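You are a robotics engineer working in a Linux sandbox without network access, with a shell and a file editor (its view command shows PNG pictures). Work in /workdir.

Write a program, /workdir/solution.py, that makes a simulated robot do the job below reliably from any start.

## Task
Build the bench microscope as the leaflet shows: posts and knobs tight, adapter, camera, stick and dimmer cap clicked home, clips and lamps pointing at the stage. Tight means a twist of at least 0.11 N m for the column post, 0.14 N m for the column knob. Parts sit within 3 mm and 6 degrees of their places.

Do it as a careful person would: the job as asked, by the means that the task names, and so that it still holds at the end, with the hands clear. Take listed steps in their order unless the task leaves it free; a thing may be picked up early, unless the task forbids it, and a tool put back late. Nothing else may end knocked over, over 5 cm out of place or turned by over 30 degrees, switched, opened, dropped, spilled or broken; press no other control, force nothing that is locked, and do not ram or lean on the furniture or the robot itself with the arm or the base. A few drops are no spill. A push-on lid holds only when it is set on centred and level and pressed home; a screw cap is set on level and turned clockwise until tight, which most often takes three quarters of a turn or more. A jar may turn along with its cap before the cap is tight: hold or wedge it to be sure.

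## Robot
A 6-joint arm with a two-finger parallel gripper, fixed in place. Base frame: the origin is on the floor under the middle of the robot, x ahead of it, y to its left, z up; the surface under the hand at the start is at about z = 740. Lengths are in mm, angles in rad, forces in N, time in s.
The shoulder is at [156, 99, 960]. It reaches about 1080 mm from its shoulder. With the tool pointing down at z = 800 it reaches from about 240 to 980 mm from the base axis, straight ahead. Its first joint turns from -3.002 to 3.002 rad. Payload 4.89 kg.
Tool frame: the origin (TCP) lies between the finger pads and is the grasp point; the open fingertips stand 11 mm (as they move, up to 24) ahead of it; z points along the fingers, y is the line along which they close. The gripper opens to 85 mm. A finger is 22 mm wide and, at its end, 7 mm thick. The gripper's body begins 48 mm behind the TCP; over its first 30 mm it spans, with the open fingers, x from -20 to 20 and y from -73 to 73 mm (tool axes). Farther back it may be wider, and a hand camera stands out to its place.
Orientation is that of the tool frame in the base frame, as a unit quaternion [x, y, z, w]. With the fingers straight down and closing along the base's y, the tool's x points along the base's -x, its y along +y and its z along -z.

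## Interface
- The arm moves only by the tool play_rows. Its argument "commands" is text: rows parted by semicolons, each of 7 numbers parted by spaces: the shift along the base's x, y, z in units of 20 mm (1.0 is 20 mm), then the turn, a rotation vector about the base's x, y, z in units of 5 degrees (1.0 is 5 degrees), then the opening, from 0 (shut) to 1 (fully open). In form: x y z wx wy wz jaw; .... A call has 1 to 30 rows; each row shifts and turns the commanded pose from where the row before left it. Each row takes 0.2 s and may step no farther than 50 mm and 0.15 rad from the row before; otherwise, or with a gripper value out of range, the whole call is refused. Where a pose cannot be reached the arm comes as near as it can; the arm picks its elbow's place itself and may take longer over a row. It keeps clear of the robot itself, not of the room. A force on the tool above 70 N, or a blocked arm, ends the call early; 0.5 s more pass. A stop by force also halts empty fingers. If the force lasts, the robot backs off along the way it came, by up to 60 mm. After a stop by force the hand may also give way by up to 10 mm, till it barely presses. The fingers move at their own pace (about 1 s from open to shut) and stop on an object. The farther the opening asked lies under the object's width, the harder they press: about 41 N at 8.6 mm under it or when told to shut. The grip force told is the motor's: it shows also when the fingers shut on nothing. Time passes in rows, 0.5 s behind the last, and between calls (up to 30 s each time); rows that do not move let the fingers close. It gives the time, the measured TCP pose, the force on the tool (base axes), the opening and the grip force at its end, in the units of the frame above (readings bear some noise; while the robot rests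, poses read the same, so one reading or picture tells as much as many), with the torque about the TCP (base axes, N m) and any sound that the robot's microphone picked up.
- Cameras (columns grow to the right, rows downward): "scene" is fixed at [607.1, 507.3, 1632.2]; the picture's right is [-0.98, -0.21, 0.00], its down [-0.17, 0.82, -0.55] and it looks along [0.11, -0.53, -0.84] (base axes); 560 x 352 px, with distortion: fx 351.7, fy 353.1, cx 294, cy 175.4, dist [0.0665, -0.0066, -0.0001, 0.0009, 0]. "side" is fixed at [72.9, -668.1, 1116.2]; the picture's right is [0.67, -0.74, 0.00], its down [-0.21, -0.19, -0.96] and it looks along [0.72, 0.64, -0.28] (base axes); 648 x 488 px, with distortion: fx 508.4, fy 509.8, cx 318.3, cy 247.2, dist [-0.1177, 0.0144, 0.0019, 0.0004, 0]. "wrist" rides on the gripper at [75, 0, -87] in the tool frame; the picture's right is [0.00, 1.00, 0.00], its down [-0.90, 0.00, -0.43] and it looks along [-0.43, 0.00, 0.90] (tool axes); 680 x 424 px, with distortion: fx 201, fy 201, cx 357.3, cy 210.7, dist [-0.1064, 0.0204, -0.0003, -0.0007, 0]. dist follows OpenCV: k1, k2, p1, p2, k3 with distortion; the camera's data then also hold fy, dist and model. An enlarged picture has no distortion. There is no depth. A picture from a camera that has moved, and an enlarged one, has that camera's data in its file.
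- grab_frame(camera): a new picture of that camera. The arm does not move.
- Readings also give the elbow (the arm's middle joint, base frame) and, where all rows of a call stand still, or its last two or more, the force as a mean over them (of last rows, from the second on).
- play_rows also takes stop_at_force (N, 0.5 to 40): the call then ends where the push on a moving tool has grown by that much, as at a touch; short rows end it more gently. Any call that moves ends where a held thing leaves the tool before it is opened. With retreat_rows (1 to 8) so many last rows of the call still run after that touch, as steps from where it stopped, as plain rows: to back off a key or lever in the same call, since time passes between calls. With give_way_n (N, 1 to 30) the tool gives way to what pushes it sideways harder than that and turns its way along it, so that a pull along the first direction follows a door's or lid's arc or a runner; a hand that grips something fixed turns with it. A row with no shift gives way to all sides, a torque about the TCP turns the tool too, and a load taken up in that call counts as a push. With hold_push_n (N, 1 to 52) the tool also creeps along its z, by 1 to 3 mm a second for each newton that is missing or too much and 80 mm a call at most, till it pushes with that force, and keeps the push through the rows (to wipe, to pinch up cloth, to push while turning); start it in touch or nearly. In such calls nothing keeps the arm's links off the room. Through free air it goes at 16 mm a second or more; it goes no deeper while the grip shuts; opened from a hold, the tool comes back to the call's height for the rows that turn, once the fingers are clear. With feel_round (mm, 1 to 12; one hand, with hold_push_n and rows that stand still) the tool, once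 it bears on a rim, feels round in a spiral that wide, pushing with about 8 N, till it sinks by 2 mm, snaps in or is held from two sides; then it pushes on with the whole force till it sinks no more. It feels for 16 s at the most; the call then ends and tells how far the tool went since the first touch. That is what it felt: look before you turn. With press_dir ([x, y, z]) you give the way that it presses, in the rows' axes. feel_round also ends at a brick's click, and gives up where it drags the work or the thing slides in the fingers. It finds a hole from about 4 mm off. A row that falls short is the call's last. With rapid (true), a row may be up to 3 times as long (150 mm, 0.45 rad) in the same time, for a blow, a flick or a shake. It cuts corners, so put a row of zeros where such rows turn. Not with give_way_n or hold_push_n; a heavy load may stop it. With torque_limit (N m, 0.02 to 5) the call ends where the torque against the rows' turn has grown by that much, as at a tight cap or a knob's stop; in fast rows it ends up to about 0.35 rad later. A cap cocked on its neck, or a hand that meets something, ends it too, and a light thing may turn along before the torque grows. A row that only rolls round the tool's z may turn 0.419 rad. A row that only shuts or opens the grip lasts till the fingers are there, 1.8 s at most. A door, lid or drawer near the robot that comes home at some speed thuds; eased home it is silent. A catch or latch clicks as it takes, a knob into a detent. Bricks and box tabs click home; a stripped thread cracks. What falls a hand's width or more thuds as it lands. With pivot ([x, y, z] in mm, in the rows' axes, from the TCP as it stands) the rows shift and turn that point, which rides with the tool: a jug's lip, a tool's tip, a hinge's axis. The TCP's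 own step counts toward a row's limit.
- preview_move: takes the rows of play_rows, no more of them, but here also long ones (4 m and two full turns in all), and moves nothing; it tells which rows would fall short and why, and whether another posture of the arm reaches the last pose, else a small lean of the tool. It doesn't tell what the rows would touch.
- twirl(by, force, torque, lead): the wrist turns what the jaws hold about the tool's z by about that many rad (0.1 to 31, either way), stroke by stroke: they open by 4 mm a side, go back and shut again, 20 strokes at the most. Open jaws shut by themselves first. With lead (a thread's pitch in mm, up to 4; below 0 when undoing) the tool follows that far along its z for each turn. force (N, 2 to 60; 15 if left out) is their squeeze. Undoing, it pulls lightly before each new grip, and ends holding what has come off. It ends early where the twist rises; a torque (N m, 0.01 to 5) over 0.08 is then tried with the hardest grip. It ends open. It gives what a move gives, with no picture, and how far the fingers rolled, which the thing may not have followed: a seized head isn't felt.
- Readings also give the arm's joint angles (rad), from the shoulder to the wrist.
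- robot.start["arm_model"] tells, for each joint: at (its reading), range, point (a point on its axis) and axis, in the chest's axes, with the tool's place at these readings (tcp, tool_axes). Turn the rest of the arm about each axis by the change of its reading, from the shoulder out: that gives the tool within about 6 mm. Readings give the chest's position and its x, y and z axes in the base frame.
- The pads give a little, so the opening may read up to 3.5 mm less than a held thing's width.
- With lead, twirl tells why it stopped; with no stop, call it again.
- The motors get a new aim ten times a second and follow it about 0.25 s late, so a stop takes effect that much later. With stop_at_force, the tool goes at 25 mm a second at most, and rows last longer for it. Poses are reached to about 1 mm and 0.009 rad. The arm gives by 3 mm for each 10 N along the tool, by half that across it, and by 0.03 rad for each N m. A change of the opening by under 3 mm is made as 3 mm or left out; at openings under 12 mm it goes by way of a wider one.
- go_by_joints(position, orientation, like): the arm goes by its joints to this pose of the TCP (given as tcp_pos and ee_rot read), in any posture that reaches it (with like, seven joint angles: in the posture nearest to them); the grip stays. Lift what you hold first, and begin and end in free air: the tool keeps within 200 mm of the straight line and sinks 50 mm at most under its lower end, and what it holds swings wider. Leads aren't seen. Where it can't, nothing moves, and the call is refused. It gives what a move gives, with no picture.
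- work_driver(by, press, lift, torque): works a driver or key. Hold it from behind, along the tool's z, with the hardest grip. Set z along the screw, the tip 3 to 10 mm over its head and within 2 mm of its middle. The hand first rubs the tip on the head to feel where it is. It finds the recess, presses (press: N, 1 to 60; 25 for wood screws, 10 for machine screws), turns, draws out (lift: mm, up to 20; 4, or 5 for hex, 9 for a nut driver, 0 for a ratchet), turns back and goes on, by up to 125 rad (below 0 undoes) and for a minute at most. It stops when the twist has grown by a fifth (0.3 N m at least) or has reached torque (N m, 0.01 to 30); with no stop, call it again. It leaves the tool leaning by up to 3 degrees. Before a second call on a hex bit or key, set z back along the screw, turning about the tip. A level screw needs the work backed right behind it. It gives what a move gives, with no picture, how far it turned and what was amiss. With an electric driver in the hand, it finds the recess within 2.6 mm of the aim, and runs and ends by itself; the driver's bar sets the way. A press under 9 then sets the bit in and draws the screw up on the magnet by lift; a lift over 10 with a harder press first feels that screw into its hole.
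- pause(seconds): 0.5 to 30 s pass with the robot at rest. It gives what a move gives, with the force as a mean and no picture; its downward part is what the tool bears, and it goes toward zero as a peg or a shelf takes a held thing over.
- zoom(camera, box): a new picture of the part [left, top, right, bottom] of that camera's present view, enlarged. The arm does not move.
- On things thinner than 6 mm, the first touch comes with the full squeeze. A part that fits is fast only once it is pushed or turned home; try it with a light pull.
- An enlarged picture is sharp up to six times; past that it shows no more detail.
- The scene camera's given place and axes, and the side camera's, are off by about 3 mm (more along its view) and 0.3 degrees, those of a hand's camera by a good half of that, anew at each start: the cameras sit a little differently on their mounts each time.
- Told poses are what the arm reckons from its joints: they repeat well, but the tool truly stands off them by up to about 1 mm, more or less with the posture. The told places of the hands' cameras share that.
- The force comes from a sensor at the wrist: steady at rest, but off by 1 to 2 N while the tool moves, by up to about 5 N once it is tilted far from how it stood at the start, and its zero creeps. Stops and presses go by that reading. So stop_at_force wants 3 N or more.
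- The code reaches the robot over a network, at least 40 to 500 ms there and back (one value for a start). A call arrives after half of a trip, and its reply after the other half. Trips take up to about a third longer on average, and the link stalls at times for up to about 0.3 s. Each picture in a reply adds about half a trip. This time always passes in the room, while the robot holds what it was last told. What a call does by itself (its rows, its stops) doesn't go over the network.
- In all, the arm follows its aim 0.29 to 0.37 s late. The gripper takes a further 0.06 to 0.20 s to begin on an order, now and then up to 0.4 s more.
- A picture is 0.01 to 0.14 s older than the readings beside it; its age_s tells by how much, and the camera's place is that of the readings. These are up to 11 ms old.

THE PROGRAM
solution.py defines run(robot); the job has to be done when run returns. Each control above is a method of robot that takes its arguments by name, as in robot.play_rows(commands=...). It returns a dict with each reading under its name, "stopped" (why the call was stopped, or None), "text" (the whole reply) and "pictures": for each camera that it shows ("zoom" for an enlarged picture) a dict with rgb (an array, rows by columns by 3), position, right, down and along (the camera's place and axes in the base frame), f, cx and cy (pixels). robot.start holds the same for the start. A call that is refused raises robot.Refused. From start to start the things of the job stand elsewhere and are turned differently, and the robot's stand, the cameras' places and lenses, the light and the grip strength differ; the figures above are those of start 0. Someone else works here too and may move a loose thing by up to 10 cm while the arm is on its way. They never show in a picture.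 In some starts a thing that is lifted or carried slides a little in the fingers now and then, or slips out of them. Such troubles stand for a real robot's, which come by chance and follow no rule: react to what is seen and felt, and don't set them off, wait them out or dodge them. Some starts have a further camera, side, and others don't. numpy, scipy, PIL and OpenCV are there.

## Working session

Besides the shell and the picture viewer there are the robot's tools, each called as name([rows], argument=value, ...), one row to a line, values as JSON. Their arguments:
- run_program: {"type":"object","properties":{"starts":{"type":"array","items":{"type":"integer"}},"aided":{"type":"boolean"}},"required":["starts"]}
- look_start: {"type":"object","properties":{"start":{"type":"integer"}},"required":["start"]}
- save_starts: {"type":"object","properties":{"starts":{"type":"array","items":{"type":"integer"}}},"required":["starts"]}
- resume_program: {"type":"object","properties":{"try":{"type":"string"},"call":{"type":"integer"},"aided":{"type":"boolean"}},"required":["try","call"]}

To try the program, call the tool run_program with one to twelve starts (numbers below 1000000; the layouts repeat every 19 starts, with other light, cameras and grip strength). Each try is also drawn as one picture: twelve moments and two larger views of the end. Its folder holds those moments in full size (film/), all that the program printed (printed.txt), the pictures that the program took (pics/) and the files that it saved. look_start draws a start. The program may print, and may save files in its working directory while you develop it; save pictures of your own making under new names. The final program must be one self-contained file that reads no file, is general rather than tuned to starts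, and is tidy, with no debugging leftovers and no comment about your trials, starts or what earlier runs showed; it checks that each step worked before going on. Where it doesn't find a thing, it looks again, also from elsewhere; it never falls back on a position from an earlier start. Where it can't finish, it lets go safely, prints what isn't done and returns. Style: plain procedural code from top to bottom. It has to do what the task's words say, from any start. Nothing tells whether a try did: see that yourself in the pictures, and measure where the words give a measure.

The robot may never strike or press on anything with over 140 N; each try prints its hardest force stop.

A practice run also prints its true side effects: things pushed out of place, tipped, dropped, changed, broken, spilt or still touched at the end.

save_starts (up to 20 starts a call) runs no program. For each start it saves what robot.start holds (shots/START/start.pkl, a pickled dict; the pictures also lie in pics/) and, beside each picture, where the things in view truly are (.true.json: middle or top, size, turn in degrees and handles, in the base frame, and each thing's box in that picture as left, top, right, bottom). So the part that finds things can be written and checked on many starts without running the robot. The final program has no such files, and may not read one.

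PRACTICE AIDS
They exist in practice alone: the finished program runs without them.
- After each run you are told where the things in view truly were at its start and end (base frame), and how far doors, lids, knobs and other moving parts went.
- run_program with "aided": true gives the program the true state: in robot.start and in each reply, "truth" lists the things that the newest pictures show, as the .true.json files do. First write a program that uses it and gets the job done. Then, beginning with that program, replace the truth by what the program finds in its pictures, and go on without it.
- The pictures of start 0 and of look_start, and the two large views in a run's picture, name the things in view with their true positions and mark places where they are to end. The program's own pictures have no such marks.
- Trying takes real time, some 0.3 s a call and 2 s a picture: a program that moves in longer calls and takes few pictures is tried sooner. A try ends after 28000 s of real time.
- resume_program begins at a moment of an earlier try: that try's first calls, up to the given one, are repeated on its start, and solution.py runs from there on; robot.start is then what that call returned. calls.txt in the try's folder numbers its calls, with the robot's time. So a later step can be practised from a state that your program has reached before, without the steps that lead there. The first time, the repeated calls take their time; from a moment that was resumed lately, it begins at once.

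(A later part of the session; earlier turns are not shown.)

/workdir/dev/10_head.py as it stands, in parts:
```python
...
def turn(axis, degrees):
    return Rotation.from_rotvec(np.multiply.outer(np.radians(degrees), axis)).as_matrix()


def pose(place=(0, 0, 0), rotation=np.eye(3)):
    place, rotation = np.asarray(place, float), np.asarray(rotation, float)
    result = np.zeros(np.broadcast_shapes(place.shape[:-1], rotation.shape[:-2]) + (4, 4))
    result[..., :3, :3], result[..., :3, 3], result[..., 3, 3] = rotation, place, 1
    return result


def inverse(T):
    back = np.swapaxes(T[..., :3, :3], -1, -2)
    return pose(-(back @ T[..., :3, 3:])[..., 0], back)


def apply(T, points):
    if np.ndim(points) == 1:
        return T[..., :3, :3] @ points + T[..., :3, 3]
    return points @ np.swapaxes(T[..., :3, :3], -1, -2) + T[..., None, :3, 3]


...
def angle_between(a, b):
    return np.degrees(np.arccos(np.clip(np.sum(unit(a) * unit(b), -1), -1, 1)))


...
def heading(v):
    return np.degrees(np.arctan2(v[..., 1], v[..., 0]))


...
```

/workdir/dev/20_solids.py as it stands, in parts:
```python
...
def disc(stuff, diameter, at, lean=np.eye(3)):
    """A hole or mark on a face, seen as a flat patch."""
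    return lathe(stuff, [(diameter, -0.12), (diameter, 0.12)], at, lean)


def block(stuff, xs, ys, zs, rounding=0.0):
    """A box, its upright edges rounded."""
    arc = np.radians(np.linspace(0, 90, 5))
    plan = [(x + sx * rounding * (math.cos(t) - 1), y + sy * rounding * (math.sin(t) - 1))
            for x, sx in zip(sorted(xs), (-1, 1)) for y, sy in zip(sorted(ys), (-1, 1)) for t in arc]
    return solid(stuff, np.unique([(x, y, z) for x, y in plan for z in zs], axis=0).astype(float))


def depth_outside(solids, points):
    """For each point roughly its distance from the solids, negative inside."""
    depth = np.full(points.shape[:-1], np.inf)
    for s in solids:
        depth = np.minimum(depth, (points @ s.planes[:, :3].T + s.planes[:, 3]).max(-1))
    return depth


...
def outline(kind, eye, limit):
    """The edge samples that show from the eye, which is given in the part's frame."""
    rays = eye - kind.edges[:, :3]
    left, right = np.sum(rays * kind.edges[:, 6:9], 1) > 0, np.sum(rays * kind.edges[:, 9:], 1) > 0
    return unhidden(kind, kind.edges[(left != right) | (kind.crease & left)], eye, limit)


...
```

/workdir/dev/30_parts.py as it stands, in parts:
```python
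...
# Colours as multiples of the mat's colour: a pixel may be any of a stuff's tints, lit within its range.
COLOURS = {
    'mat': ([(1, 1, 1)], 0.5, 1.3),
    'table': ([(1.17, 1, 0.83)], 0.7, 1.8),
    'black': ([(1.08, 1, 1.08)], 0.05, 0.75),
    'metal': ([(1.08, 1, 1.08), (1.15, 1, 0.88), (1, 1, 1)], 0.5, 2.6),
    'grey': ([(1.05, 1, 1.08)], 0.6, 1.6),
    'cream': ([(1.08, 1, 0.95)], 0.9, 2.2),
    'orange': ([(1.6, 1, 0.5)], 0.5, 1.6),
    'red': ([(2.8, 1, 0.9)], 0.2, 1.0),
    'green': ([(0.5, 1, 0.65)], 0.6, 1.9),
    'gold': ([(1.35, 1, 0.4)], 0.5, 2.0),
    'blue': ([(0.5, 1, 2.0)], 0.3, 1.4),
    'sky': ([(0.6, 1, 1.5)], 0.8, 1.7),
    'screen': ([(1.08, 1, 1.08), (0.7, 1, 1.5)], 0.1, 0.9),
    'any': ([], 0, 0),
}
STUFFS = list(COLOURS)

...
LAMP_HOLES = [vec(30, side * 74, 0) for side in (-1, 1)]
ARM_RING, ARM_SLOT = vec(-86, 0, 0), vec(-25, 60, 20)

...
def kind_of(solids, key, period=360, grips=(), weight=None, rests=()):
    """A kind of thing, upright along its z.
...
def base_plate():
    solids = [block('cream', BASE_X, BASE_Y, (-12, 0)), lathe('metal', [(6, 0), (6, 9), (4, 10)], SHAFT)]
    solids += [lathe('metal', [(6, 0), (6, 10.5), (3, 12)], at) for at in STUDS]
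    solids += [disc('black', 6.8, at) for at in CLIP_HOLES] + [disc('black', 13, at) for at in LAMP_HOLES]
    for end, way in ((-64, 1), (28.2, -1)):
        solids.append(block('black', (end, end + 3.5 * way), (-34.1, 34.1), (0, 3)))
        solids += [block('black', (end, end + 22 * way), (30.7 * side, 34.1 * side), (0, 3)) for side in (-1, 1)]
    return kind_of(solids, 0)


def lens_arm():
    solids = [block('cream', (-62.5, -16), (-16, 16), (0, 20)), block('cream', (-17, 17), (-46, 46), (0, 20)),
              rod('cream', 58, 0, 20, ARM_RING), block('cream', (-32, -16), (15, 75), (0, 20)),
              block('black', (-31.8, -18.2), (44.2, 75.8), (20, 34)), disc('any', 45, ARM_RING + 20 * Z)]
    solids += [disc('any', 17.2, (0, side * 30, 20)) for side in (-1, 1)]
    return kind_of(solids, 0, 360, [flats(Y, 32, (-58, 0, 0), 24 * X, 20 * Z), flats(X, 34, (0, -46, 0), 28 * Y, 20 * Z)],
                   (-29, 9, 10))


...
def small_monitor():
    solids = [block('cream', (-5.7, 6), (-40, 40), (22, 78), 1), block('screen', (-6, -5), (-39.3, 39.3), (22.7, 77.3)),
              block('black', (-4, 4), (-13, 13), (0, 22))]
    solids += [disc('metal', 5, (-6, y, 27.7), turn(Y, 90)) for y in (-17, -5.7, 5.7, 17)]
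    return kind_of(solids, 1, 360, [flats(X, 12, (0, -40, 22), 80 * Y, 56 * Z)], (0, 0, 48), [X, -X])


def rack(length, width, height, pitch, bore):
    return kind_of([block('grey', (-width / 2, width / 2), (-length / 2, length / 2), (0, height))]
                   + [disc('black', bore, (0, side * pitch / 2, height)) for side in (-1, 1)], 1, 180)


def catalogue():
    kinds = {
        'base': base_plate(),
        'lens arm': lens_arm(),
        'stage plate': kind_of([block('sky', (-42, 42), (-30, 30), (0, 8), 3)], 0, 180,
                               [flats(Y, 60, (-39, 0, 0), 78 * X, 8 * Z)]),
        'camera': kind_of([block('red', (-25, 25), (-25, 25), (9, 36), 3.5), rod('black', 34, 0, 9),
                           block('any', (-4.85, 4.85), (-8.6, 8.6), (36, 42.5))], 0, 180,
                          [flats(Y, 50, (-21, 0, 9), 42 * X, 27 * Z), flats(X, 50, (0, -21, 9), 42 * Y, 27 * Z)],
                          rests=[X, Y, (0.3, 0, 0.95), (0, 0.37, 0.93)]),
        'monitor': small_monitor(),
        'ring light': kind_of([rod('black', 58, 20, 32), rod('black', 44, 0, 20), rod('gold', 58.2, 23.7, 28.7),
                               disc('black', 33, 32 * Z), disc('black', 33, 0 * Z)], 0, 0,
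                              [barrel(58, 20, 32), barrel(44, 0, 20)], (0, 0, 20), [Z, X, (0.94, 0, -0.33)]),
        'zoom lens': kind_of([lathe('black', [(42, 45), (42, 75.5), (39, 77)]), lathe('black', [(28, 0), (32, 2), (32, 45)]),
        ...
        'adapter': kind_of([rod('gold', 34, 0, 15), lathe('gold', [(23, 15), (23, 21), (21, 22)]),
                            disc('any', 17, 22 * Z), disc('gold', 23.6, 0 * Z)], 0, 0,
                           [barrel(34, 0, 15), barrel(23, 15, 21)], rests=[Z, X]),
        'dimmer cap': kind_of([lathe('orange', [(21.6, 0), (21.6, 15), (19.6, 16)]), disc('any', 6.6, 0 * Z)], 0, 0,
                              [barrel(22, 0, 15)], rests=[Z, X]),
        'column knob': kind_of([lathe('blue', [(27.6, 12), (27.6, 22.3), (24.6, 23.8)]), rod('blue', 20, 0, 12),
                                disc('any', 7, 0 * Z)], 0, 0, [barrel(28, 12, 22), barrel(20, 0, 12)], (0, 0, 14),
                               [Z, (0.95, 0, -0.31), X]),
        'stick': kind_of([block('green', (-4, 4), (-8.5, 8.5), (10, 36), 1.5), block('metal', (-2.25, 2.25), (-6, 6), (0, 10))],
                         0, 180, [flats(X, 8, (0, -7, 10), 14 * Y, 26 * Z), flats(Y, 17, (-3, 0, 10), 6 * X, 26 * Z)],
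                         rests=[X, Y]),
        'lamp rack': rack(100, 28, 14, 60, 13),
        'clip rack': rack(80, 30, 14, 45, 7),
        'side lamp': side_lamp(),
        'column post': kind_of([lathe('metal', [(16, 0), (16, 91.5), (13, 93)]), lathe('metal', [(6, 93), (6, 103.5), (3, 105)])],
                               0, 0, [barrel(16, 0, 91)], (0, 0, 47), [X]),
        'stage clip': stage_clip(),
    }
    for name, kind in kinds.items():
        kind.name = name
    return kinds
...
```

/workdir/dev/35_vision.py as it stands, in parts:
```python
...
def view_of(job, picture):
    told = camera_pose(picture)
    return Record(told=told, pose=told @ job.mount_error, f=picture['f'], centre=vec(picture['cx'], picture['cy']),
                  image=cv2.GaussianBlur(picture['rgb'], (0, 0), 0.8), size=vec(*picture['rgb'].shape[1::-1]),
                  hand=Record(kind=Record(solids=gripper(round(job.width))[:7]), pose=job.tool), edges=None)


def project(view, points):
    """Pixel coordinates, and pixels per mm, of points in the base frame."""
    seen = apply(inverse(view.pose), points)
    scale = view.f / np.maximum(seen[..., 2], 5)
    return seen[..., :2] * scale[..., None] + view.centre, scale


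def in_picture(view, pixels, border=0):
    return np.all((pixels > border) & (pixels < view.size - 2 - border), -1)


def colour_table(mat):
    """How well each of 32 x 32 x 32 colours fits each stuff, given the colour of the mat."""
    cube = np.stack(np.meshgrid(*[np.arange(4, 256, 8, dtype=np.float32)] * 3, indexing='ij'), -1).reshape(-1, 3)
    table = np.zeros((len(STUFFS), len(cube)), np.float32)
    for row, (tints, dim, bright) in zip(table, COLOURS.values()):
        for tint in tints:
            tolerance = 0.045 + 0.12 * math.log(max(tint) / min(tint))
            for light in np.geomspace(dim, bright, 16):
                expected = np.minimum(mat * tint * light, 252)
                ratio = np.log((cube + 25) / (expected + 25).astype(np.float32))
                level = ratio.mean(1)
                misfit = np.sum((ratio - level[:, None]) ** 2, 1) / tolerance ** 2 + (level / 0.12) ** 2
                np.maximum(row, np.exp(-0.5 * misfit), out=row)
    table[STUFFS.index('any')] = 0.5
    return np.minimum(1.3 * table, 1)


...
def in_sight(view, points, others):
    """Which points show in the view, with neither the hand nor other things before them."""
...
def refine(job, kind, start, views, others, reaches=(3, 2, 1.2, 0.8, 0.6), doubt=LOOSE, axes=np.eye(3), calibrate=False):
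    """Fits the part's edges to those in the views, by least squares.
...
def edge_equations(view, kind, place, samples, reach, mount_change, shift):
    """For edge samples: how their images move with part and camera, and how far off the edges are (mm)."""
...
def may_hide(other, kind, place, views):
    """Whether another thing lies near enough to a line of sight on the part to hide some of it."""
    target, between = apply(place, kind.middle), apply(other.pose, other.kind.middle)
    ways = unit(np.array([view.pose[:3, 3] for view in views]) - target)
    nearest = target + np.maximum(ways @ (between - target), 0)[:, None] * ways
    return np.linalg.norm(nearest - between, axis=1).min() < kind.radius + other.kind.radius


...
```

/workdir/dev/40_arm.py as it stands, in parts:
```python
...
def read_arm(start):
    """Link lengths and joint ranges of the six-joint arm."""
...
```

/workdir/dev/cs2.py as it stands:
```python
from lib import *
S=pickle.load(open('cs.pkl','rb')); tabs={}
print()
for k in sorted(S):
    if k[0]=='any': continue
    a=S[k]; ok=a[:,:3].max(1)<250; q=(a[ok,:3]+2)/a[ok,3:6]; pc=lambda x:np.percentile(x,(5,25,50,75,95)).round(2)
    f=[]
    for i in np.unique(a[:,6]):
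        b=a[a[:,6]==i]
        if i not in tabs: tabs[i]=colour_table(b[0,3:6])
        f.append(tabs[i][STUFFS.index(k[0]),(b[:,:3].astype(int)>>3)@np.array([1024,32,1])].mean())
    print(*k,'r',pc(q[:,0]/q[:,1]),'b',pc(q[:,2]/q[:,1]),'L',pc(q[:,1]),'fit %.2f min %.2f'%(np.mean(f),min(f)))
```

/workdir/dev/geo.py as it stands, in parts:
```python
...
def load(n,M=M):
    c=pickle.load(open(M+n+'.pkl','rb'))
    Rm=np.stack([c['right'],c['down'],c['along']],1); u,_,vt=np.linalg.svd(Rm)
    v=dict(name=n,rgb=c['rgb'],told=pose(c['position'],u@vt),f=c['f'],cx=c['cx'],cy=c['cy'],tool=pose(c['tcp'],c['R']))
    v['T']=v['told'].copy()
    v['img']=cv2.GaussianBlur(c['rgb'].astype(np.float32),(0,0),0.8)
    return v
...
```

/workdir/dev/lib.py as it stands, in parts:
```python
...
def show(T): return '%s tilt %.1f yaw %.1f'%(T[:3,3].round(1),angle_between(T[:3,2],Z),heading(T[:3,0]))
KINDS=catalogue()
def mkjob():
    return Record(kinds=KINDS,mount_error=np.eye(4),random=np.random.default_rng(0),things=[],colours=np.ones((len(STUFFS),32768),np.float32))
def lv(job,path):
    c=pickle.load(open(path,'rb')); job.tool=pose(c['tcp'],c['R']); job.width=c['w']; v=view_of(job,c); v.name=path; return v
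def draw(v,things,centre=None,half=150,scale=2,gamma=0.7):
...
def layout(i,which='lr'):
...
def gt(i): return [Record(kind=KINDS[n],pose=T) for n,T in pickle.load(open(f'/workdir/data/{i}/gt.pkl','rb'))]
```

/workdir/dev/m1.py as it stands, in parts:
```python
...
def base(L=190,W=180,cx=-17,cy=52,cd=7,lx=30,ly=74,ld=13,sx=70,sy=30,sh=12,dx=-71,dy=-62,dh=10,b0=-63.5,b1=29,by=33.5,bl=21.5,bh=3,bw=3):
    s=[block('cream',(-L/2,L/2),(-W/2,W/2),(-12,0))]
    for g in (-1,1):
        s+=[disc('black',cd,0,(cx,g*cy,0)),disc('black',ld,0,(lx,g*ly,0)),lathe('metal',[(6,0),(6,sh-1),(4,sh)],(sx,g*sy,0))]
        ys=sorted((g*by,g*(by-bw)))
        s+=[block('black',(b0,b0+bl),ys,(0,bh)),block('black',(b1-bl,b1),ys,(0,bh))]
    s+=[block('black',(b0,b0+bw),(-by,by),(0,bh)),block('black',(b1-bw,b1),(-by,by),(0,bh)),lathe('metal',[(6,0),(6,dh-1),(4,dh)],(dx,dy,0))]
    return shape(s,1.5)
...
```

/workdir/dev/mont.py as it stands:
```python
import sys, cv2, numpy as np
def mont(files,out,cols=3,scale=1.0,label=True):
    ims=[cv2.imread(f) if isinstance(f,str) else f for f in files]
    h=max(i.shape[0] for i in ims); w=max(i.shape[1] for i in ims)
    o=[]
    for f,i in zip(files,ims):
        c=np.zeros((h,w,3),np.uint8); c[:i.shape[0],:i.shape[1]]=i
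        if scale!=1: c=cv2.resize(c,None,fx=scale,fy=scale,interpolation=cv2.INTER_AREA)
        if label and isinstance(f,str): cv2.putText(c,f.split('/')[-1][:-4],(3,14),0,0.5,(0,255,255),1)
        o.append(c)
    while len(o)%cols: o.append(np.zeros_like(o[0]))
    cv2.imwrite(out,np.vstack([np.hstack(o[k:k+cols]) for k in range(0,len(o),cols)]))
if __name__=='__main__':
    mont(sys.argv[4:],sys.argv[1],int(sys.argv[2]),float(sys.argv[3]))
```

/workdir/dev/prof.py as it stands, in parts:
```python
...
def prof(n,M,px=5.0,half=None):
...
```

```bash
cd /workdir/dev; export OMP_NUM_THREADS=1 OPENBLAS_NUM_THREADS=1
python - <<'E'
s=open('30_parts.py').read()
a=s.index("COLOURS = {"); b=s.index("STUFFS = list")
s=s[:a]+'''COLOURS = {
    'mat': ([(1, 1, 1)], 0.5, 1.3),
    'table': ([(1.18, 1, 0.83)], 0.7, 1.7),
    'black': ([(1.03, 1, 1.06), (1.1, 1, 0.94)], 0.05, 0.78),
    'metal': ([(1.08, 1, 1.03), (1.14, 1, 0.9), (1, 1, 1)], 0.5, 2.6),
    'grey': ([(1.04, 1, 1.045)], 0.55, 1.55),
    'cream': ([(1.1, 1, 0.94)], 0.7, 2.1),
    'orange': ([(1.82, 1, 0.49)], 0.5, 1.5),
    'red': ([(3.9, 1, 0.88), (3, 1, 0.88)], 0.17, 0.8),
    'green': ([(0.52, 1, 0.64)], 0.55, 1.7),
    'gold': ([(1.27, 1, 0.4), (1.45, 1, 0.5)], 0.5, 1.9),
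    'blue': ([(0.53, 1, 1.93)], 0.28, 1.2),
    'sky': ([(0.63, 1, 1.48)], 0.7, 1.55),
    'screen': ([(0.8, 1, 1.28), (1.03, 1, 1.04)], 0.2, 0.6),
    'any': ([], 0, 0),
}
'''+s[b:]
s=s.replace("rod('black', 34, 0, 9)","rod('any', 34, 0, 9)")
s=s.replace("""def rack(length, width, height, pitch, bore):
    return kind_of([block('grey', (-width / 2, width / 2), (-length / 2, length / 2), (0, height))]
                   + [disc('black', bore, (0, side * pitch / 2, height)) for side in (-1, 1)], 1, 180)""",
"""def rack(width, length, bore, holes):
    return kind_of([block('grey', (-width / 2, width / 2), (-length / 2, length / 2), (0, 14))]
                   + [disc('black', bore, (0, y, 14)) for y in holes], 0)""")
s=s.replace("rack(100, 28, 14, 60, 13)","rack(30, 100, 13, (-30, 30))").replace("rack(80, 30, 14, 45, 7)","rack(30, 80, 7, (-20, 25))")
open('30_parts.py','w').write(s)
s=open('35_vision.py').read()
s=s.replace("""            tolerance = 0.045 + 0.12 * math.log(max(tint) / min(tint))
""","").replace("""                ratio = np.log((cube""","""                tolerance = 0.025 + 0.1 * math.log(max(tint) / min(tint)) + 3 / (expected.mean() + 25)
                ratio = np.log((cube""")
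open('35_vision.py','w').write(s)
E
python cs2.py | awk '{printf "%s %s %s %s %s; ", $1,$2,$3,$(NF-2),$NF}'; echo
cat > dims.py <<'E'
from lib import *
names=sys.argv[1:]; acc={}; zs={}
for i in range(19):
    job=layout(i); th=gt(i)
    for t in th:
        k=t.kind
        if k.name not in names: continue
        oth=[o for o in th if o is not t]; vs=[v for v in job.views if in_picture(v,project(v,apply(t.pose,k.middle))[0])]
        if not vs: continue
        fs=[refine(job,k,t.pose@pose((0,0,0),turn(Z,a)),vs,oth,(2,1.2,.8,.6)) for a in ((0,180) if 'rack' in k.name else (0,))]; f=max(fs,key=lambda f:f.quality)
        if f.quality<0.4: continue
        zs.setdefault(k.name,[]).append((*(f.pose[:3,3]-job.base[:3,3]),angle_between(f.pose[:3,2],Z),heading(f.pose[:3,0]),f.quality))
        for v in vs:
            s=outline(k,apply(inverse(f.pose),v.pose[:3,3]),600); s=s[in_sight(v,apply(f.pose,s[:,:3]),[o for o in oth if may_hide(o,k,f.pose,[v])])]
            if len(s)<5: continue
            J,d,c,sg=edge_equations(v,k,f.pose,s,1.5,np.zeros(6),np.zeros(3)); n=J[:,:3]@f.pose[:3,:3]
            own=np.argmin([np.abs(depth_outside([b],s[:,:3]))+1e-3*b.radius/100 for b in k.solids],0)
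            for j,b in enumerate(k.solids):
                m=own==j; lo,hi=b.corners.min(0),b.corners.max(0); u=(s[m,:3]-lo)/(hi-lo)
                acc.setdefault((k.name,j),[]).append(np.column_stack([n[m]*(1-u),n[m]*u,d[m],c[m]]))
for (name,j),r in sorted(acc.items()):
    r=np.vstack(r); A,d,c=r[:,:6],r[:,6],r[:,7]; x=np.zeros(6)
    for it in range(20):
        w=c/(1+((d-A@x)/max(0.35,1-it/10))**2)**2; x=np.linalg.solve(A.T@(A*w[:,None])+2*np.eye(6),A.T@(w*d))
    b=KINDS[name].solids[j]; lo,hi=b.corners.min(0),b.corners.max(0)
    print(name,j,b.stuff,' '.join('%.1f(%+.1f)..%.1f(%+.1f)'%(lo[a],x[a],hi[a],x[3+a]) for a in range(3)),'in %.2f'%w.mean())
for n,z in zs.items(): z=np.array(z); print(n,len(z),np.median(z,0).round(1),np.median(abs(z-np.median(z,0)),0).round(1))
E
python dims.py base 'lens arm' camera monitor 'lamp rack' 'clip rack' 'stage plate' stick
```

```text
base 0 cream -94.0(+0.2)..94.0(-0.1) -89.0(-0.1)..89.0(+0.0) -12.0(-0.7)..0.0(+0.1) in 0.53
base 1 metal -74.4(-0.1)..-68.4(-0.7) -65.1(+0.1)..-59.1(+0.1) 0.0(+0.6)..10.0(-0.7) in 0.44
base 2 metal 65.0(-0.2)..71.0(+0.1) -33.0(-0.3)..-27.0(+0.4) 0.0(+1.1)..12.0(-0.1) in 0.31
base 3 metal 65.0(-0.3)..71.0(+0.1) 27.0(-0.3)..33.0(+0.4) 0.0(+1.1)..12.0(-0.3) in 0.31
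base 4 black -21.4(+0.3)..-14.6(-0.1) -55.4(+0.2)..-48.6(-0.2) -0.1(+0.0)..0.1(+0.0) in 0.62
base 5 black -21.4(+0.2)..-14.6(-0.1) 48.6(+0.2)..55.4(-0.2) -0.1(-0.0)..0.1(+0.0) in 0.60
base 6 black 23.5(+0.3)..36.5(-0.2) -80.5(+0.3)..-67.5(-0.2) -0.1(+0.0)..0.1(+0.0) in 0.63
base 7 black 23.5(+0.2)..36.5(-0.3) 67.5(+0.3)..80.5(-0.3) -0.1(-0.0)..0.1(+0.1) in 0.63
base 8 black -64.0(-0.2)..-60.5(+0.2) -34.1(+0.0)..34.1(-0.0) 0.0(+0.8)..3.0(-2.0) in 0.56
base 9 black -64.0(-0.1)..-42.0(+0.3) -34.1(-0.3)..-30.7(+0.1) 0.0(+0.8)..3.0(-1.4) in 0.48
base 10 black -64.0(-0.1)..-42.0(+0.2) 30.7(-0.1)..34.1(+0.1) 0.0(+0.7)..3.0(-1.6) in 0.47
base 11 black 24.7(-0.1)..28.2(+0.2) -34.1(+0.0)..34.1(+0.0) 0.0(+0.7)..3.0(-2.0) in 0.56
base 12 black 6.2(-0.0)..28.2(+0.0) -34.1(-0.3)..-30.7(+0.0) 0.0(+0.7)..3.0(-1.1) in 0.44
base 13 black 6.2(-0.1)..28.2(+0.0) 30.7(-0.1)..34.1(+0.1) 0.0(+0.7)..3.0(-1.6) in 0.47
camera 0 red -25.0(+0.4)..25.0(-0.3) -25.0(+0.4)..25.0(-0.1) 9.0(-0.0)..36.0(-0.3) in 0.34
camera 1 any -17.0(-0.1)..17.0(-0.2) -17.0(-0.2)..17.0(+0.4) 0.0(-0.0)..9.0(-0.0) in 0.38
camera 2 any -4.8(-0.1)..4.8(+0.2) -8.6(-0.2)..8.6(+0.2) 36.0(+0.5)..42.5(-0.5) in 0.40
clip rack 0 grey -15.0(+0.1)..15.0(-0.1) -40.0(+0.2)..40.0(-0.2) 0.0(-0.4)..14.0(+0.0) in 0.54
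clip rack 1 black -3.5(+0.3)..3.5(-0.2) -23.5(+0.2)..-16.5(-0.2) 13.9(+0.0)..14.1(+0.2) in 0.57
clip rack 2 black -3.5(+0.3)..3.5(-0.2) 21.5(+0.2)..28.5(-0.3) 13.9(+0.0)..14.1(+0.3) in 0.56
lamp rack 0 grey -15.0(+0.1)..15.0(+0.0) -50.0(+0.0)..50.0(-0.1) 0.0(+0.4)..14.0(+0.1) in 0.52
lamp rack 1 black -6.5(+0.3)..6.5(-0.2) -36.5(+0.3)..-23.5(-0.3) 13.9(-0.0)..14.1(+0.0) in 0.62
lamp rack 2 black -6.5(+0.3)..6.5(-0.2) 23.5(+0.3)..36.5(-0.4) 13.9(-0.0)..14.1(+0.1) in 0.63
lens arm 0 cream -62.5(-0.0)..-16.0(-0.0) -16.0(+0.1)..16.0(-0.1) 0.0(+0.8)..20.0(-0.0) in 0.50
lens arm 1 cream -17.0(-0.0)..17.0(-0.1) -46.0(+0.1)..46.0(+0.0) 0.0(+0.7)..20.0(+0.1) in 0.52
lens arm 2 cream -115.0(-0.0)..-57.0(+0.0) -29.0(-0.0)..29.0(-0.0) 0.0(+0.3)..20.0(+0.0) in 0.50
lens arm 3 cream -32.0(+0.1)..-16.0(-0.7) 15.0(+0.0)..75.0(+0.7) 0.0(+1.1)..20.0(-0.3) in 0.24
lens arm 4 black -31.8(+0.1)..-18.2(+0.7) 44.2(-1.1)..75.8(-0.8) 20.0(+0.8)..34.0(-0.3) in 0.38
lens arm 5 any -108.5(+0.2)..-63.5(-0.2) -22.5(+0.2)..22.5(-0.1) 19.9(+0.0)..20.1(+0.1) in 0.67
lens arm 6 any -8.6(+0.1)..8.6(-0.2) -38.6(+0.2)..-21.4(-0.1) 19.9(+0.0)..20.1(+0.1) in 0.64
lens arm 7 any -8.6(+0.0)..8.6(-0.3) 21.4(+0.2)..38.6(-0.1) 19.9(-0.0)..20.1(+0.1) in 0.62
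monitor 0 cream -5.7(+0.1)..6.0(-0.2) -40.0(+0.5)..40.0(-0.4) 22.0(+1.1)..78.0(-0.5) in 0.47
monitor 1 screen -6.0(+0.0)..-5.0(+0.0) -39.3(+0.4)..39.3(-0.7) 22.7(+0.7)..77.3(+0.6) in 0.44
monitor 2 black -4.0(+0.5)..4.0(-0.0) -13.0(-0.0)..13.0(-0.3) 0.0(-0.7)..22.0(+0.0) in 0.21
monitor 3 metal -6.1(-0.3)..-5.9(-0.0) -19.5(+0.6)..-14.5(-0.1) 25.2(+0.9)..30.2(+0.7) in 0.38
monitor 4 metal -6.1(-0.5)..-5.9(-0.0) -8.2(+0.5)..-3.2(-0.1) 25.2(+0.7)..30.2(+1.0) in 0.34
monitor 5 metal -6.1(-0.7)..-5.9(-0.0) 3.2(+0.4)..8.2(-0.4) 25.2(+1.0)..30.2(+1.3) in 0.44
monitor 6 metal -6.1(-0.6)..-5.9(-0.0) 14.5(+0.1)..19.5(-0.6) 25.2(+1.3)..30.2(+1.1) in 0.41
stage plate 0 sky -42.0(+0.4)..42.0(-0.1) -30.0(+0.1)..30.0(-0.3) 0.0(+0.8)..8.0(+0.0) in 0.51
stick 0 green -4.0(+0.2)..4.0(-0.3) -8.5(+0.2)..8.5(-0.2) 10.0(-1.0)..36.0(+0.3) in 0.38
stick 1 metal -2.2(+0.2)..2.2(-0.1) -6.0(+0.1)..6.0(-0.1) 0.0(+0.0)..10.0(+0.0) in 0.22
base 19 [-0.  -0.  -0.   0.  -0.   0.8] [0.  0.  0.1 0.  0.  0. ]
camera 17 [ -75.6 -151.8  -17.8    2.1   51.8    0.6] [ 6.3  9.3  0.3  1.1 51.7  0. ]
stick 19 [ -94.7 -306.   -18.3    2.8    1.1    0.6] [0.4 2.  0.5 0.6 0.7 0. ]
lamp rack 19 [ 129.8 -280.1  -18.2    0.5   -0.     0.8] [1.000e-01 1.000e-01 2.000e-01 2.000e-01 1.799e+02 0.000e+00]
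clip rack 15 [-95.  284.9 -18.    0.7   0.    0.8] [0.2 0.1 0.2 0.2 0.  0. ]
lens arm 19 [ 1.370e+02  1.648e+02 -1.810e+01  2.000e-01 -1.000e-01  7.000e-01] [0.1 0.1 0.1 0.  0.  0. ]
monitor 19 [ 127.5 -160.1  -18.5    0.6    0.2    0.6] [0.1 0.1 0.2 0.1 0.  0. ]
stage plate 19 [-70.1 165.1  -9.9   0.3   2.    0.7] [0.1 0.1 0.1 0.1 0.  0. ]awk: cmd. line:1: (FILENAME=- FNR=1) fatal: attempt to access field -2
```

```bash
cd /workdir/dev; export OMP_NUM_THREADS=1 OPENBLAS_NUM_THREADS=1
python - <<'E'
s=open('30_parts.py').read()
s=s.replace("disc('black', 6.8, at)","disc('black', 6.5, at)").replace("disc('black', 13, at)","disc('black', 12.5, at)").replace("(0, 3))","(0, 2))")
s=s.replace("disc('any', 45, ARM","disc('any', 44.6, ARM").replace("disc('any', 17.2,","disc('any', 16.8,")
s=s.replace("rack(30, 100, 13,","rack(30, 100, 12.5,").replace("rack(30, 80, 7,","rack(30, 80, 6.5,")
open('30_parts.py','w').write(s)
E
cat > cu.py <<'E'
from lib import *
def lc(job,n):
    c=pickle.load(open(f'../runs/004_start0/my/{n}.pkl','rb')); job.tool=pose(c['tcp'],c['R']); job.width=85; return view_of(job,c)
job=mkjob(); job.colours=colour_table(vec(105,117,113))
vs=[lc(job,f'{n}_{k}') for n in ('base','shaft','stud','arm','plate','cam') for k in range(3)]
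b=refine(job,KINDS['base'],pose((719.5,-72.4,766)),vs,[],(8,6,4,3,2,1.2,.8,.6),calibrate=True); job.base=b.pose
def fit(name,n,start):
    vs=[lc(job,f'{n}_{k}') for k in range(3)]; f=refine(job,KINDS[name],start,vs,[]); print(name,show(inverse(job.base)@f.pose),round(f.quality,2)); return f,vs
E
cat > /tmp/v.py <<'E'
import sys; sys.path.insert(0,'/workdir/dev')
from cu import *
print(show(b.pose),job.mount_error[:3,3])
ims=[]
f,vs=fit('lens arm','arm',job.base@pose((137,165,-18))); ims+=[draw(v,[f],apply(f.pose,ARM_SLOT),200,5) for v in vs]
f,vs=fit('monitor','monitor',job.base@pose((127.5,-160,-18))); ims+=[draw(v,[f],apply(f.pose,vec(0,0,35)),200,1.2) for v in vs[1:]]
f,vs=fit('stick','stick',job.base@pose((-95,-305,-18))); ims+=[draw(v,[f],apply(f.pose,vec(0,0,18)),200,2.5) for v in vs]
mont.mont(ims,'/tmp/m.png',4)
E
python /tmp/v.py
```

```text
[719.2 -72.2 765.9] tilt 0.1 yaw -0.1 [ 1.03315731  0.38230194 -2.00650192]
lens arm [137.2 165.1 -18.1] tilt 0.1 yaw -0.0 0.72
monitor [ 128.4 -159.6  -17.6] tilt 1.3 yaw -0.2 0.52
stick [ -94.7 -304.9  -18.2] tilt 0.6 yaw -0.2 0.61
```

View /tmp/m.png

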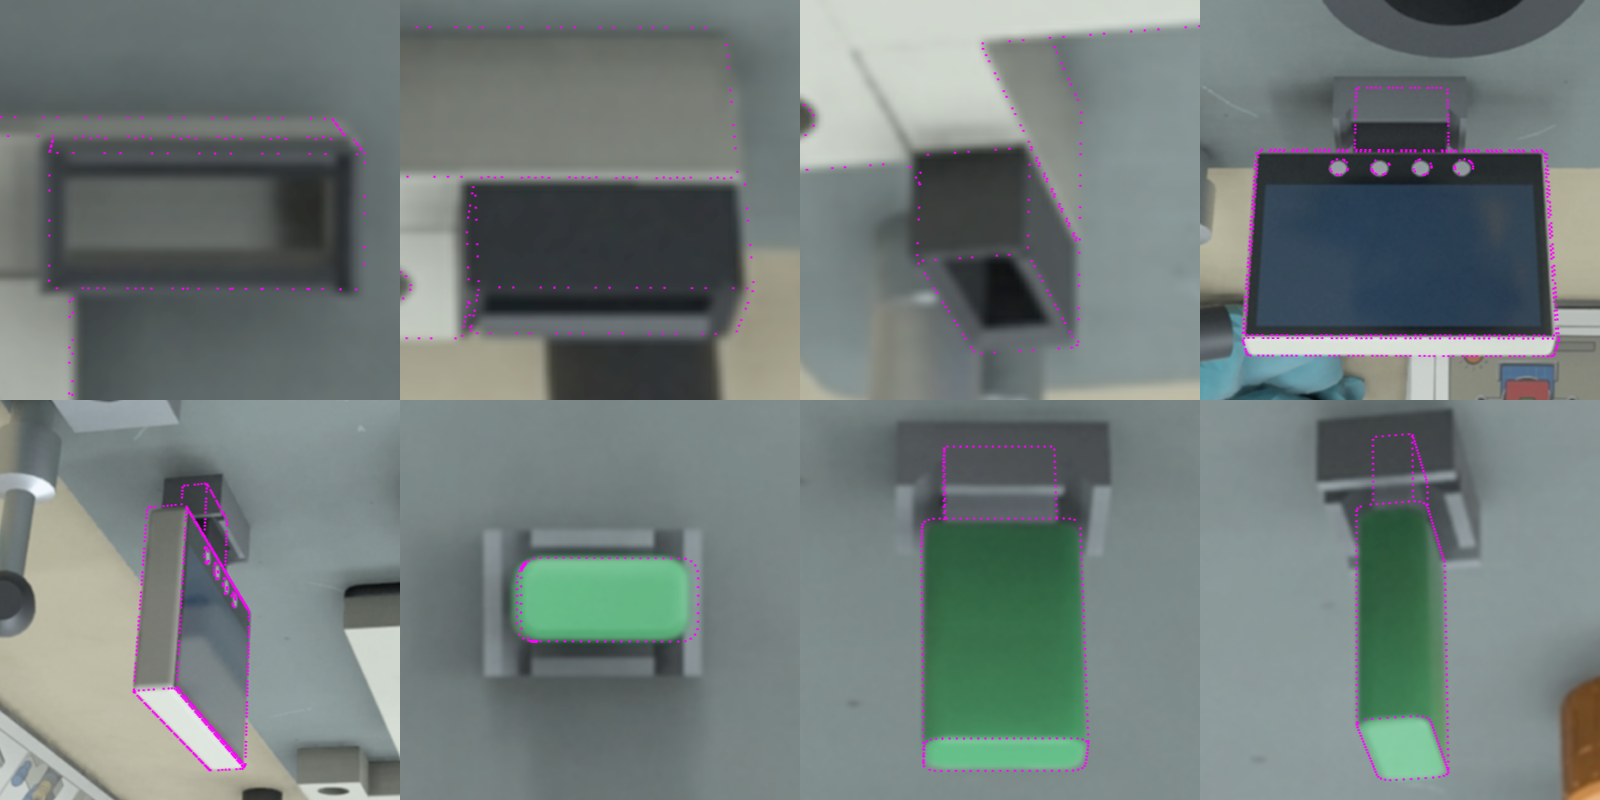

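```bash
cd /workdir/dev; export OMP_NUM_THREADS=1 OPENBLAS_NUM_THREADS=1
python - <<'E'
s=open('30_parts.py').read()
s=s.replace("vec(-25, 60, 20)","vec(-24.6, 59.1, 20)").replace("block('cream', (-32, -16), (15, 75), (0, 20))","block('cream', (-32, -16), (15, 75.7), (0, 20))")
s=s.replace("block('black', (-31.8, -18.2), (44.2, 75.8), (20, 34)), disc","block('black', (-31.6, -17.6), (43.1, 75.1), (20, 34)),\n              block('any', (-29, -20.2), (45.7, 72.5), (33.9, 34.1)), disc")
s=s.replace("""block('screen', (-6, -5), (-39.3, 39.3), (22.7, 77.3)),
              block('black', (-4, 4), (-13, 13), (0, 22))]""","""block('screen', (-6, -5), (-39, 39), (23, 77.5)),
              block('any', (-4, 4), (-13, 13), (0, 22))]""").replace("(-6, y, 27.7)","(-6, y, 28.5)").replace("disc('metal', 5, (-6,","disc('metal', 4.5, (-6,")
s=s.replace("(10, 36), 1.5)","(10, 36), 2.5)")
open('30_parts.py','w').write(s)
E
cat >> lib.py <<'E'
def crops(job,t,n=4,half=110,scale=1.6,things=None):
    c=apply(t.pose,t.kind.middle); vs=[v for v in job.views if in_picture(v,project(v,c)[0],10)]
    vs=sorted(vs,key=lambda v:-project(v,c)[1])[:n]
    ims=[draw(v,things or [t],c,half,half/t.kind.radius/project(v,c)[1]*0.8) for v in vs]
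    return ims+[np.zeros((2*half,2*half,3),np.uint8)]*(n-len(ims))
E
cat > /tmp/v.py <<'E'
import sys; sys.path.insert(0,'/workdir/dev')
from lib import *
ims=[]
for i,n,k in ((5,'ring light',0),(13,'ring light',0),(3,'zoom lens',0),(1,'column post',0),(1,'column post',1),(5,'camera',0),(3,'stage clip',0),(3,'stage clip',1)):
    job=layout(i); t=[t for t in gt(i) if t.kind.name==n][k]; ims+=crops(job,t); print(i,n,show(inverse(job.base)@t.pose))
mont.mont(ims,'/tmp/m.png',8,0.9)
E
python /tmp/v.py
```

```text
5 ring light [ 183.5 -190.6  -21.6] tilt 13.3 yaw -22.5
13 ring light [-154.1 -245.1  -20.9] tilt 12.5 yaw 159.2
3 zoom lens [ 198.5 -156.7  -25.7] tilt 0.4 yaw 0.3
1 column post [135.  321.8 -17.7] tilt 0.1 yaw -4.7
1 column post [134.9 278.  -17.7] tilt 0.1 yaw -1.5
5 camera [-175.3 -208.4   -1.4] tilt 88.5 yaw -90.4
3 stage clip [-135.5  354.2  -26.5] tilt 13.9 yaw -73.9
3 stage clip [-130.2  255.5   -9. ] tilt 97.6 yaw 161.0
```

View /tmp/m.png

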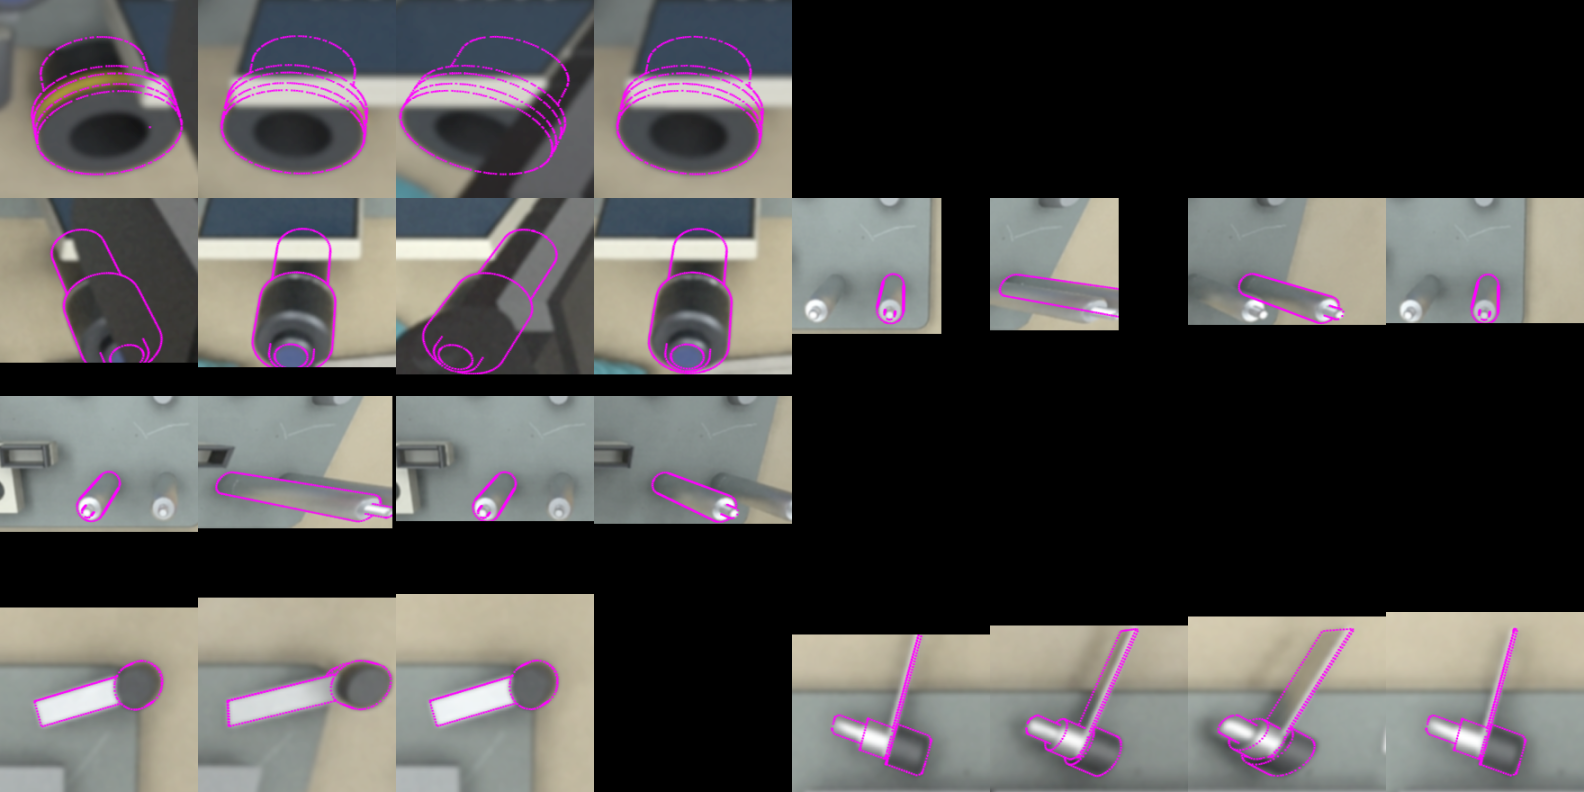

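```bash
cd /workdir/dev; export OMP_NUM_THREADS=1 OPENBLAS_NUM_THREADS=1
cat > /tmp/v.py <<'E'
import sys; sys.path.insert(0,'/workdir/dev')
from lib import *
st=pickle.load(open('/workdir/shots/0/start.pkl','rb')); arm=read_arm(st); print(arm)
for i in (0,5,13):
    job=layout(i); th=gt(i)
    for nm,a,b,n in (('front',(-140,-300,-18),(-140,300,-18),-X),('back',(170,-300,-18),(170,300,-18),X),('l',(-100,350,-18),(140,350,-18),Y),('r',(-100,-350,-18),(140,-350,-18),-Y)):
        P=apply(job.base,np.linspace(a,b,60)); prof=[]
        for v in job.views:
            if (v.pose[:3,3]-P.mean(0))@n>0: continue
            Q=P[in_sight(v,P,th)]
            for q in Q:
                uv=project(v,q+np.arange(-8,8,0.25)[:,None]*n)[0]
                if in_picture(v,uv).all(): c=cv2.remap(v.image,uv[None].astype(np.float32),None,cv2.INTER_LINEAR)[0].astype(float); prof.append(c[:,0]-c[:,2])
        p=np.median(prof,0); print(i,nm,-8+0.25*np.argmax(p>(p[:8].mean()+p[-8:].mean())/2),end='; ')
    print()
job=layout(0)
for n in ['over','c0','c1','c2','c3','s0','s7']:
    v=lv(job,f'/workdir/data/0/{n}.pkl'); print(n,(v.pose[:3,3]-job.base[:3,3]).round(),'toolz',job.tool[:3,2].round(2),'yaw',heading(-job.tool[:3,0]).round(),round(v.f))
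mont.mont([pickle.load(open(f'/workdir/data/{i}/over.pkl','rb'))['rgb'][:,:,::-1] for i in (3,13,14,17)],'/tmp/m.png',2,0.9)
E
python /tmp/v.py
```

```text
namespace(origin=array([ 6.010e+01, -1.000e-01,  9.599e+02]), side=np.float64(134.00852), upper=np.float64(424.97048927777575), fore=np.float64(391.9647177593801), wrist=np.float64(100.06463999999995), hand=np.float64(241.97026000000008), ranges=array([[-2.96706,  2.96706],
       [-1.65806,  1.95477],
       [ 0.03491,  2.86234],
       [-1.15192,  4.76475],
       [-2.96706,  2.96706],
       [-3.05433,  3.05433]]))
numpy/_core/fromnumeric.py:3860: RuntimeWarning: Mean of empty slice.
  return _methods._mean(a, axis=axis, dtype=dtype,
numpy/_core/_methods.py:144: RuntimeWarning: invalid value encountered in scalar divide
  ret = ret.dtype.type(ret / rcount)
Traceback (most recent call last):
  File "/tmp/v.py", line 14, in <module>
    p=np.median(prof,0); print(i,nm,-8+0.25*np.argmax(p>(p[:8].mean()+p[-8:].mean())/2),end='; ')
                                                         ~^^^^
IndexError: invalid index to scalar variable.
```

```bash
cd /workdir/dev; export OMP_NUM_THREADS=1 OPENBLAS_NUM_THREADS=1
sed -i 's/if (v.pose\[:3,3\]-P.mean(0))@n>0: continue/if abs((v.pose[:3,3]-P.mean(0))@n)>150: continue/; s/print(arm)//' /tmp/v.py; sed -i 's/arm=read_arm(st); $/arm=read_arm(st)/' /tmp/v.py; python /tmp/v.py 2>&1 | tail -12
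```

```text
numpy/_core/fromnumeric.py:3860: RuntimeWarning: Mean of empty slice.
  return _methods._mean(a, axis=axis, dtype=dtype,
numpy/_core/_methods.py:144: RuntimeWarning: invalid value encountered in scalar divide
  ret = ret.dtype.type(ret / rcount)
0 front 0.25; Traceback (most recent call last):
  File "/tmp/v.py", line 14, in <module>
    p=np.median(prof,0); print(i,nm,-8+0.25*np.argmax(p>(p[:8].mean()+p[-8:].mean())/2),end='; ')
                                                         ~^^^^
IndexError: invalid index to scalar variable.
```

```bash
cd /workdir/dev; export OMP_NUM_THREADS=1 OPENBLAS_NUM_THREADS=1
sed -i 's/@n)>150: continue/@n)>220: continue/' /tmp/v.py; python /tmp/v.py 2>&1 | tail -12
```

```text
numpy/_core/fromnumeric.py:3860: RuntimeWarning: Mean of empty slice.
  return _methods._mean(a, axis=axis, dtype=dtype,
numpy/_core/_methods.py:144: RuntimeWarning: invalid value encountered in scalar divide
  ret = ret.dtype.type(ret / rcount)
0 front 0.25; 0 back -0.25; 0 l 0.25; 0 r 1.0; 
5 front 0.0; Traceback (most recent call last):
  File "/tmp/v.py", line 14, in <module>
    p=np.median(prof,0); print(i,nm,-8+0.25*np.argmax(p>(p[:8].mean()+p[-8:].mean())/2),end='; ')
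                                                         ~^^^^
IndexError: invalid index to scalar variable.
```

```bash
cd /workdir/dev; export OMP_NUM_THREADS=1 OPENBLAS_NUM_THREADS=1
sed -i 's/for i in (0,5,13):/for i in ():/' /tmp/v.py; python /tmp/v.py 2>&1 | tail -12
```

```text
over [-315.   70.  420.] toolz [ 0.  0. -1.] yaw -0.0 226
c0 [ 15.  44. 254.] toolz [ 0.08  0.24 -0.97] yaw -110.0 415
c1 [-215.   -4.  176.] toolz [ 0.43 -0.   -0.9 ] yaw 0.0 451
c2 [-46.  -4. 243.] toolz [-0.26  0.   -0.97] yaw 0.0 396
c3 [  29. -150.  210.] toolz [-0.03  0.18 -0.98] yaw 100.0 413
s0 [-150. -333.  376.] toolz [-0.  0. -1.] yaw 0.0 332
s7 [  -0. -332.  377.] toolz [ 0.  0. -1.] yaw -0.0 330
```

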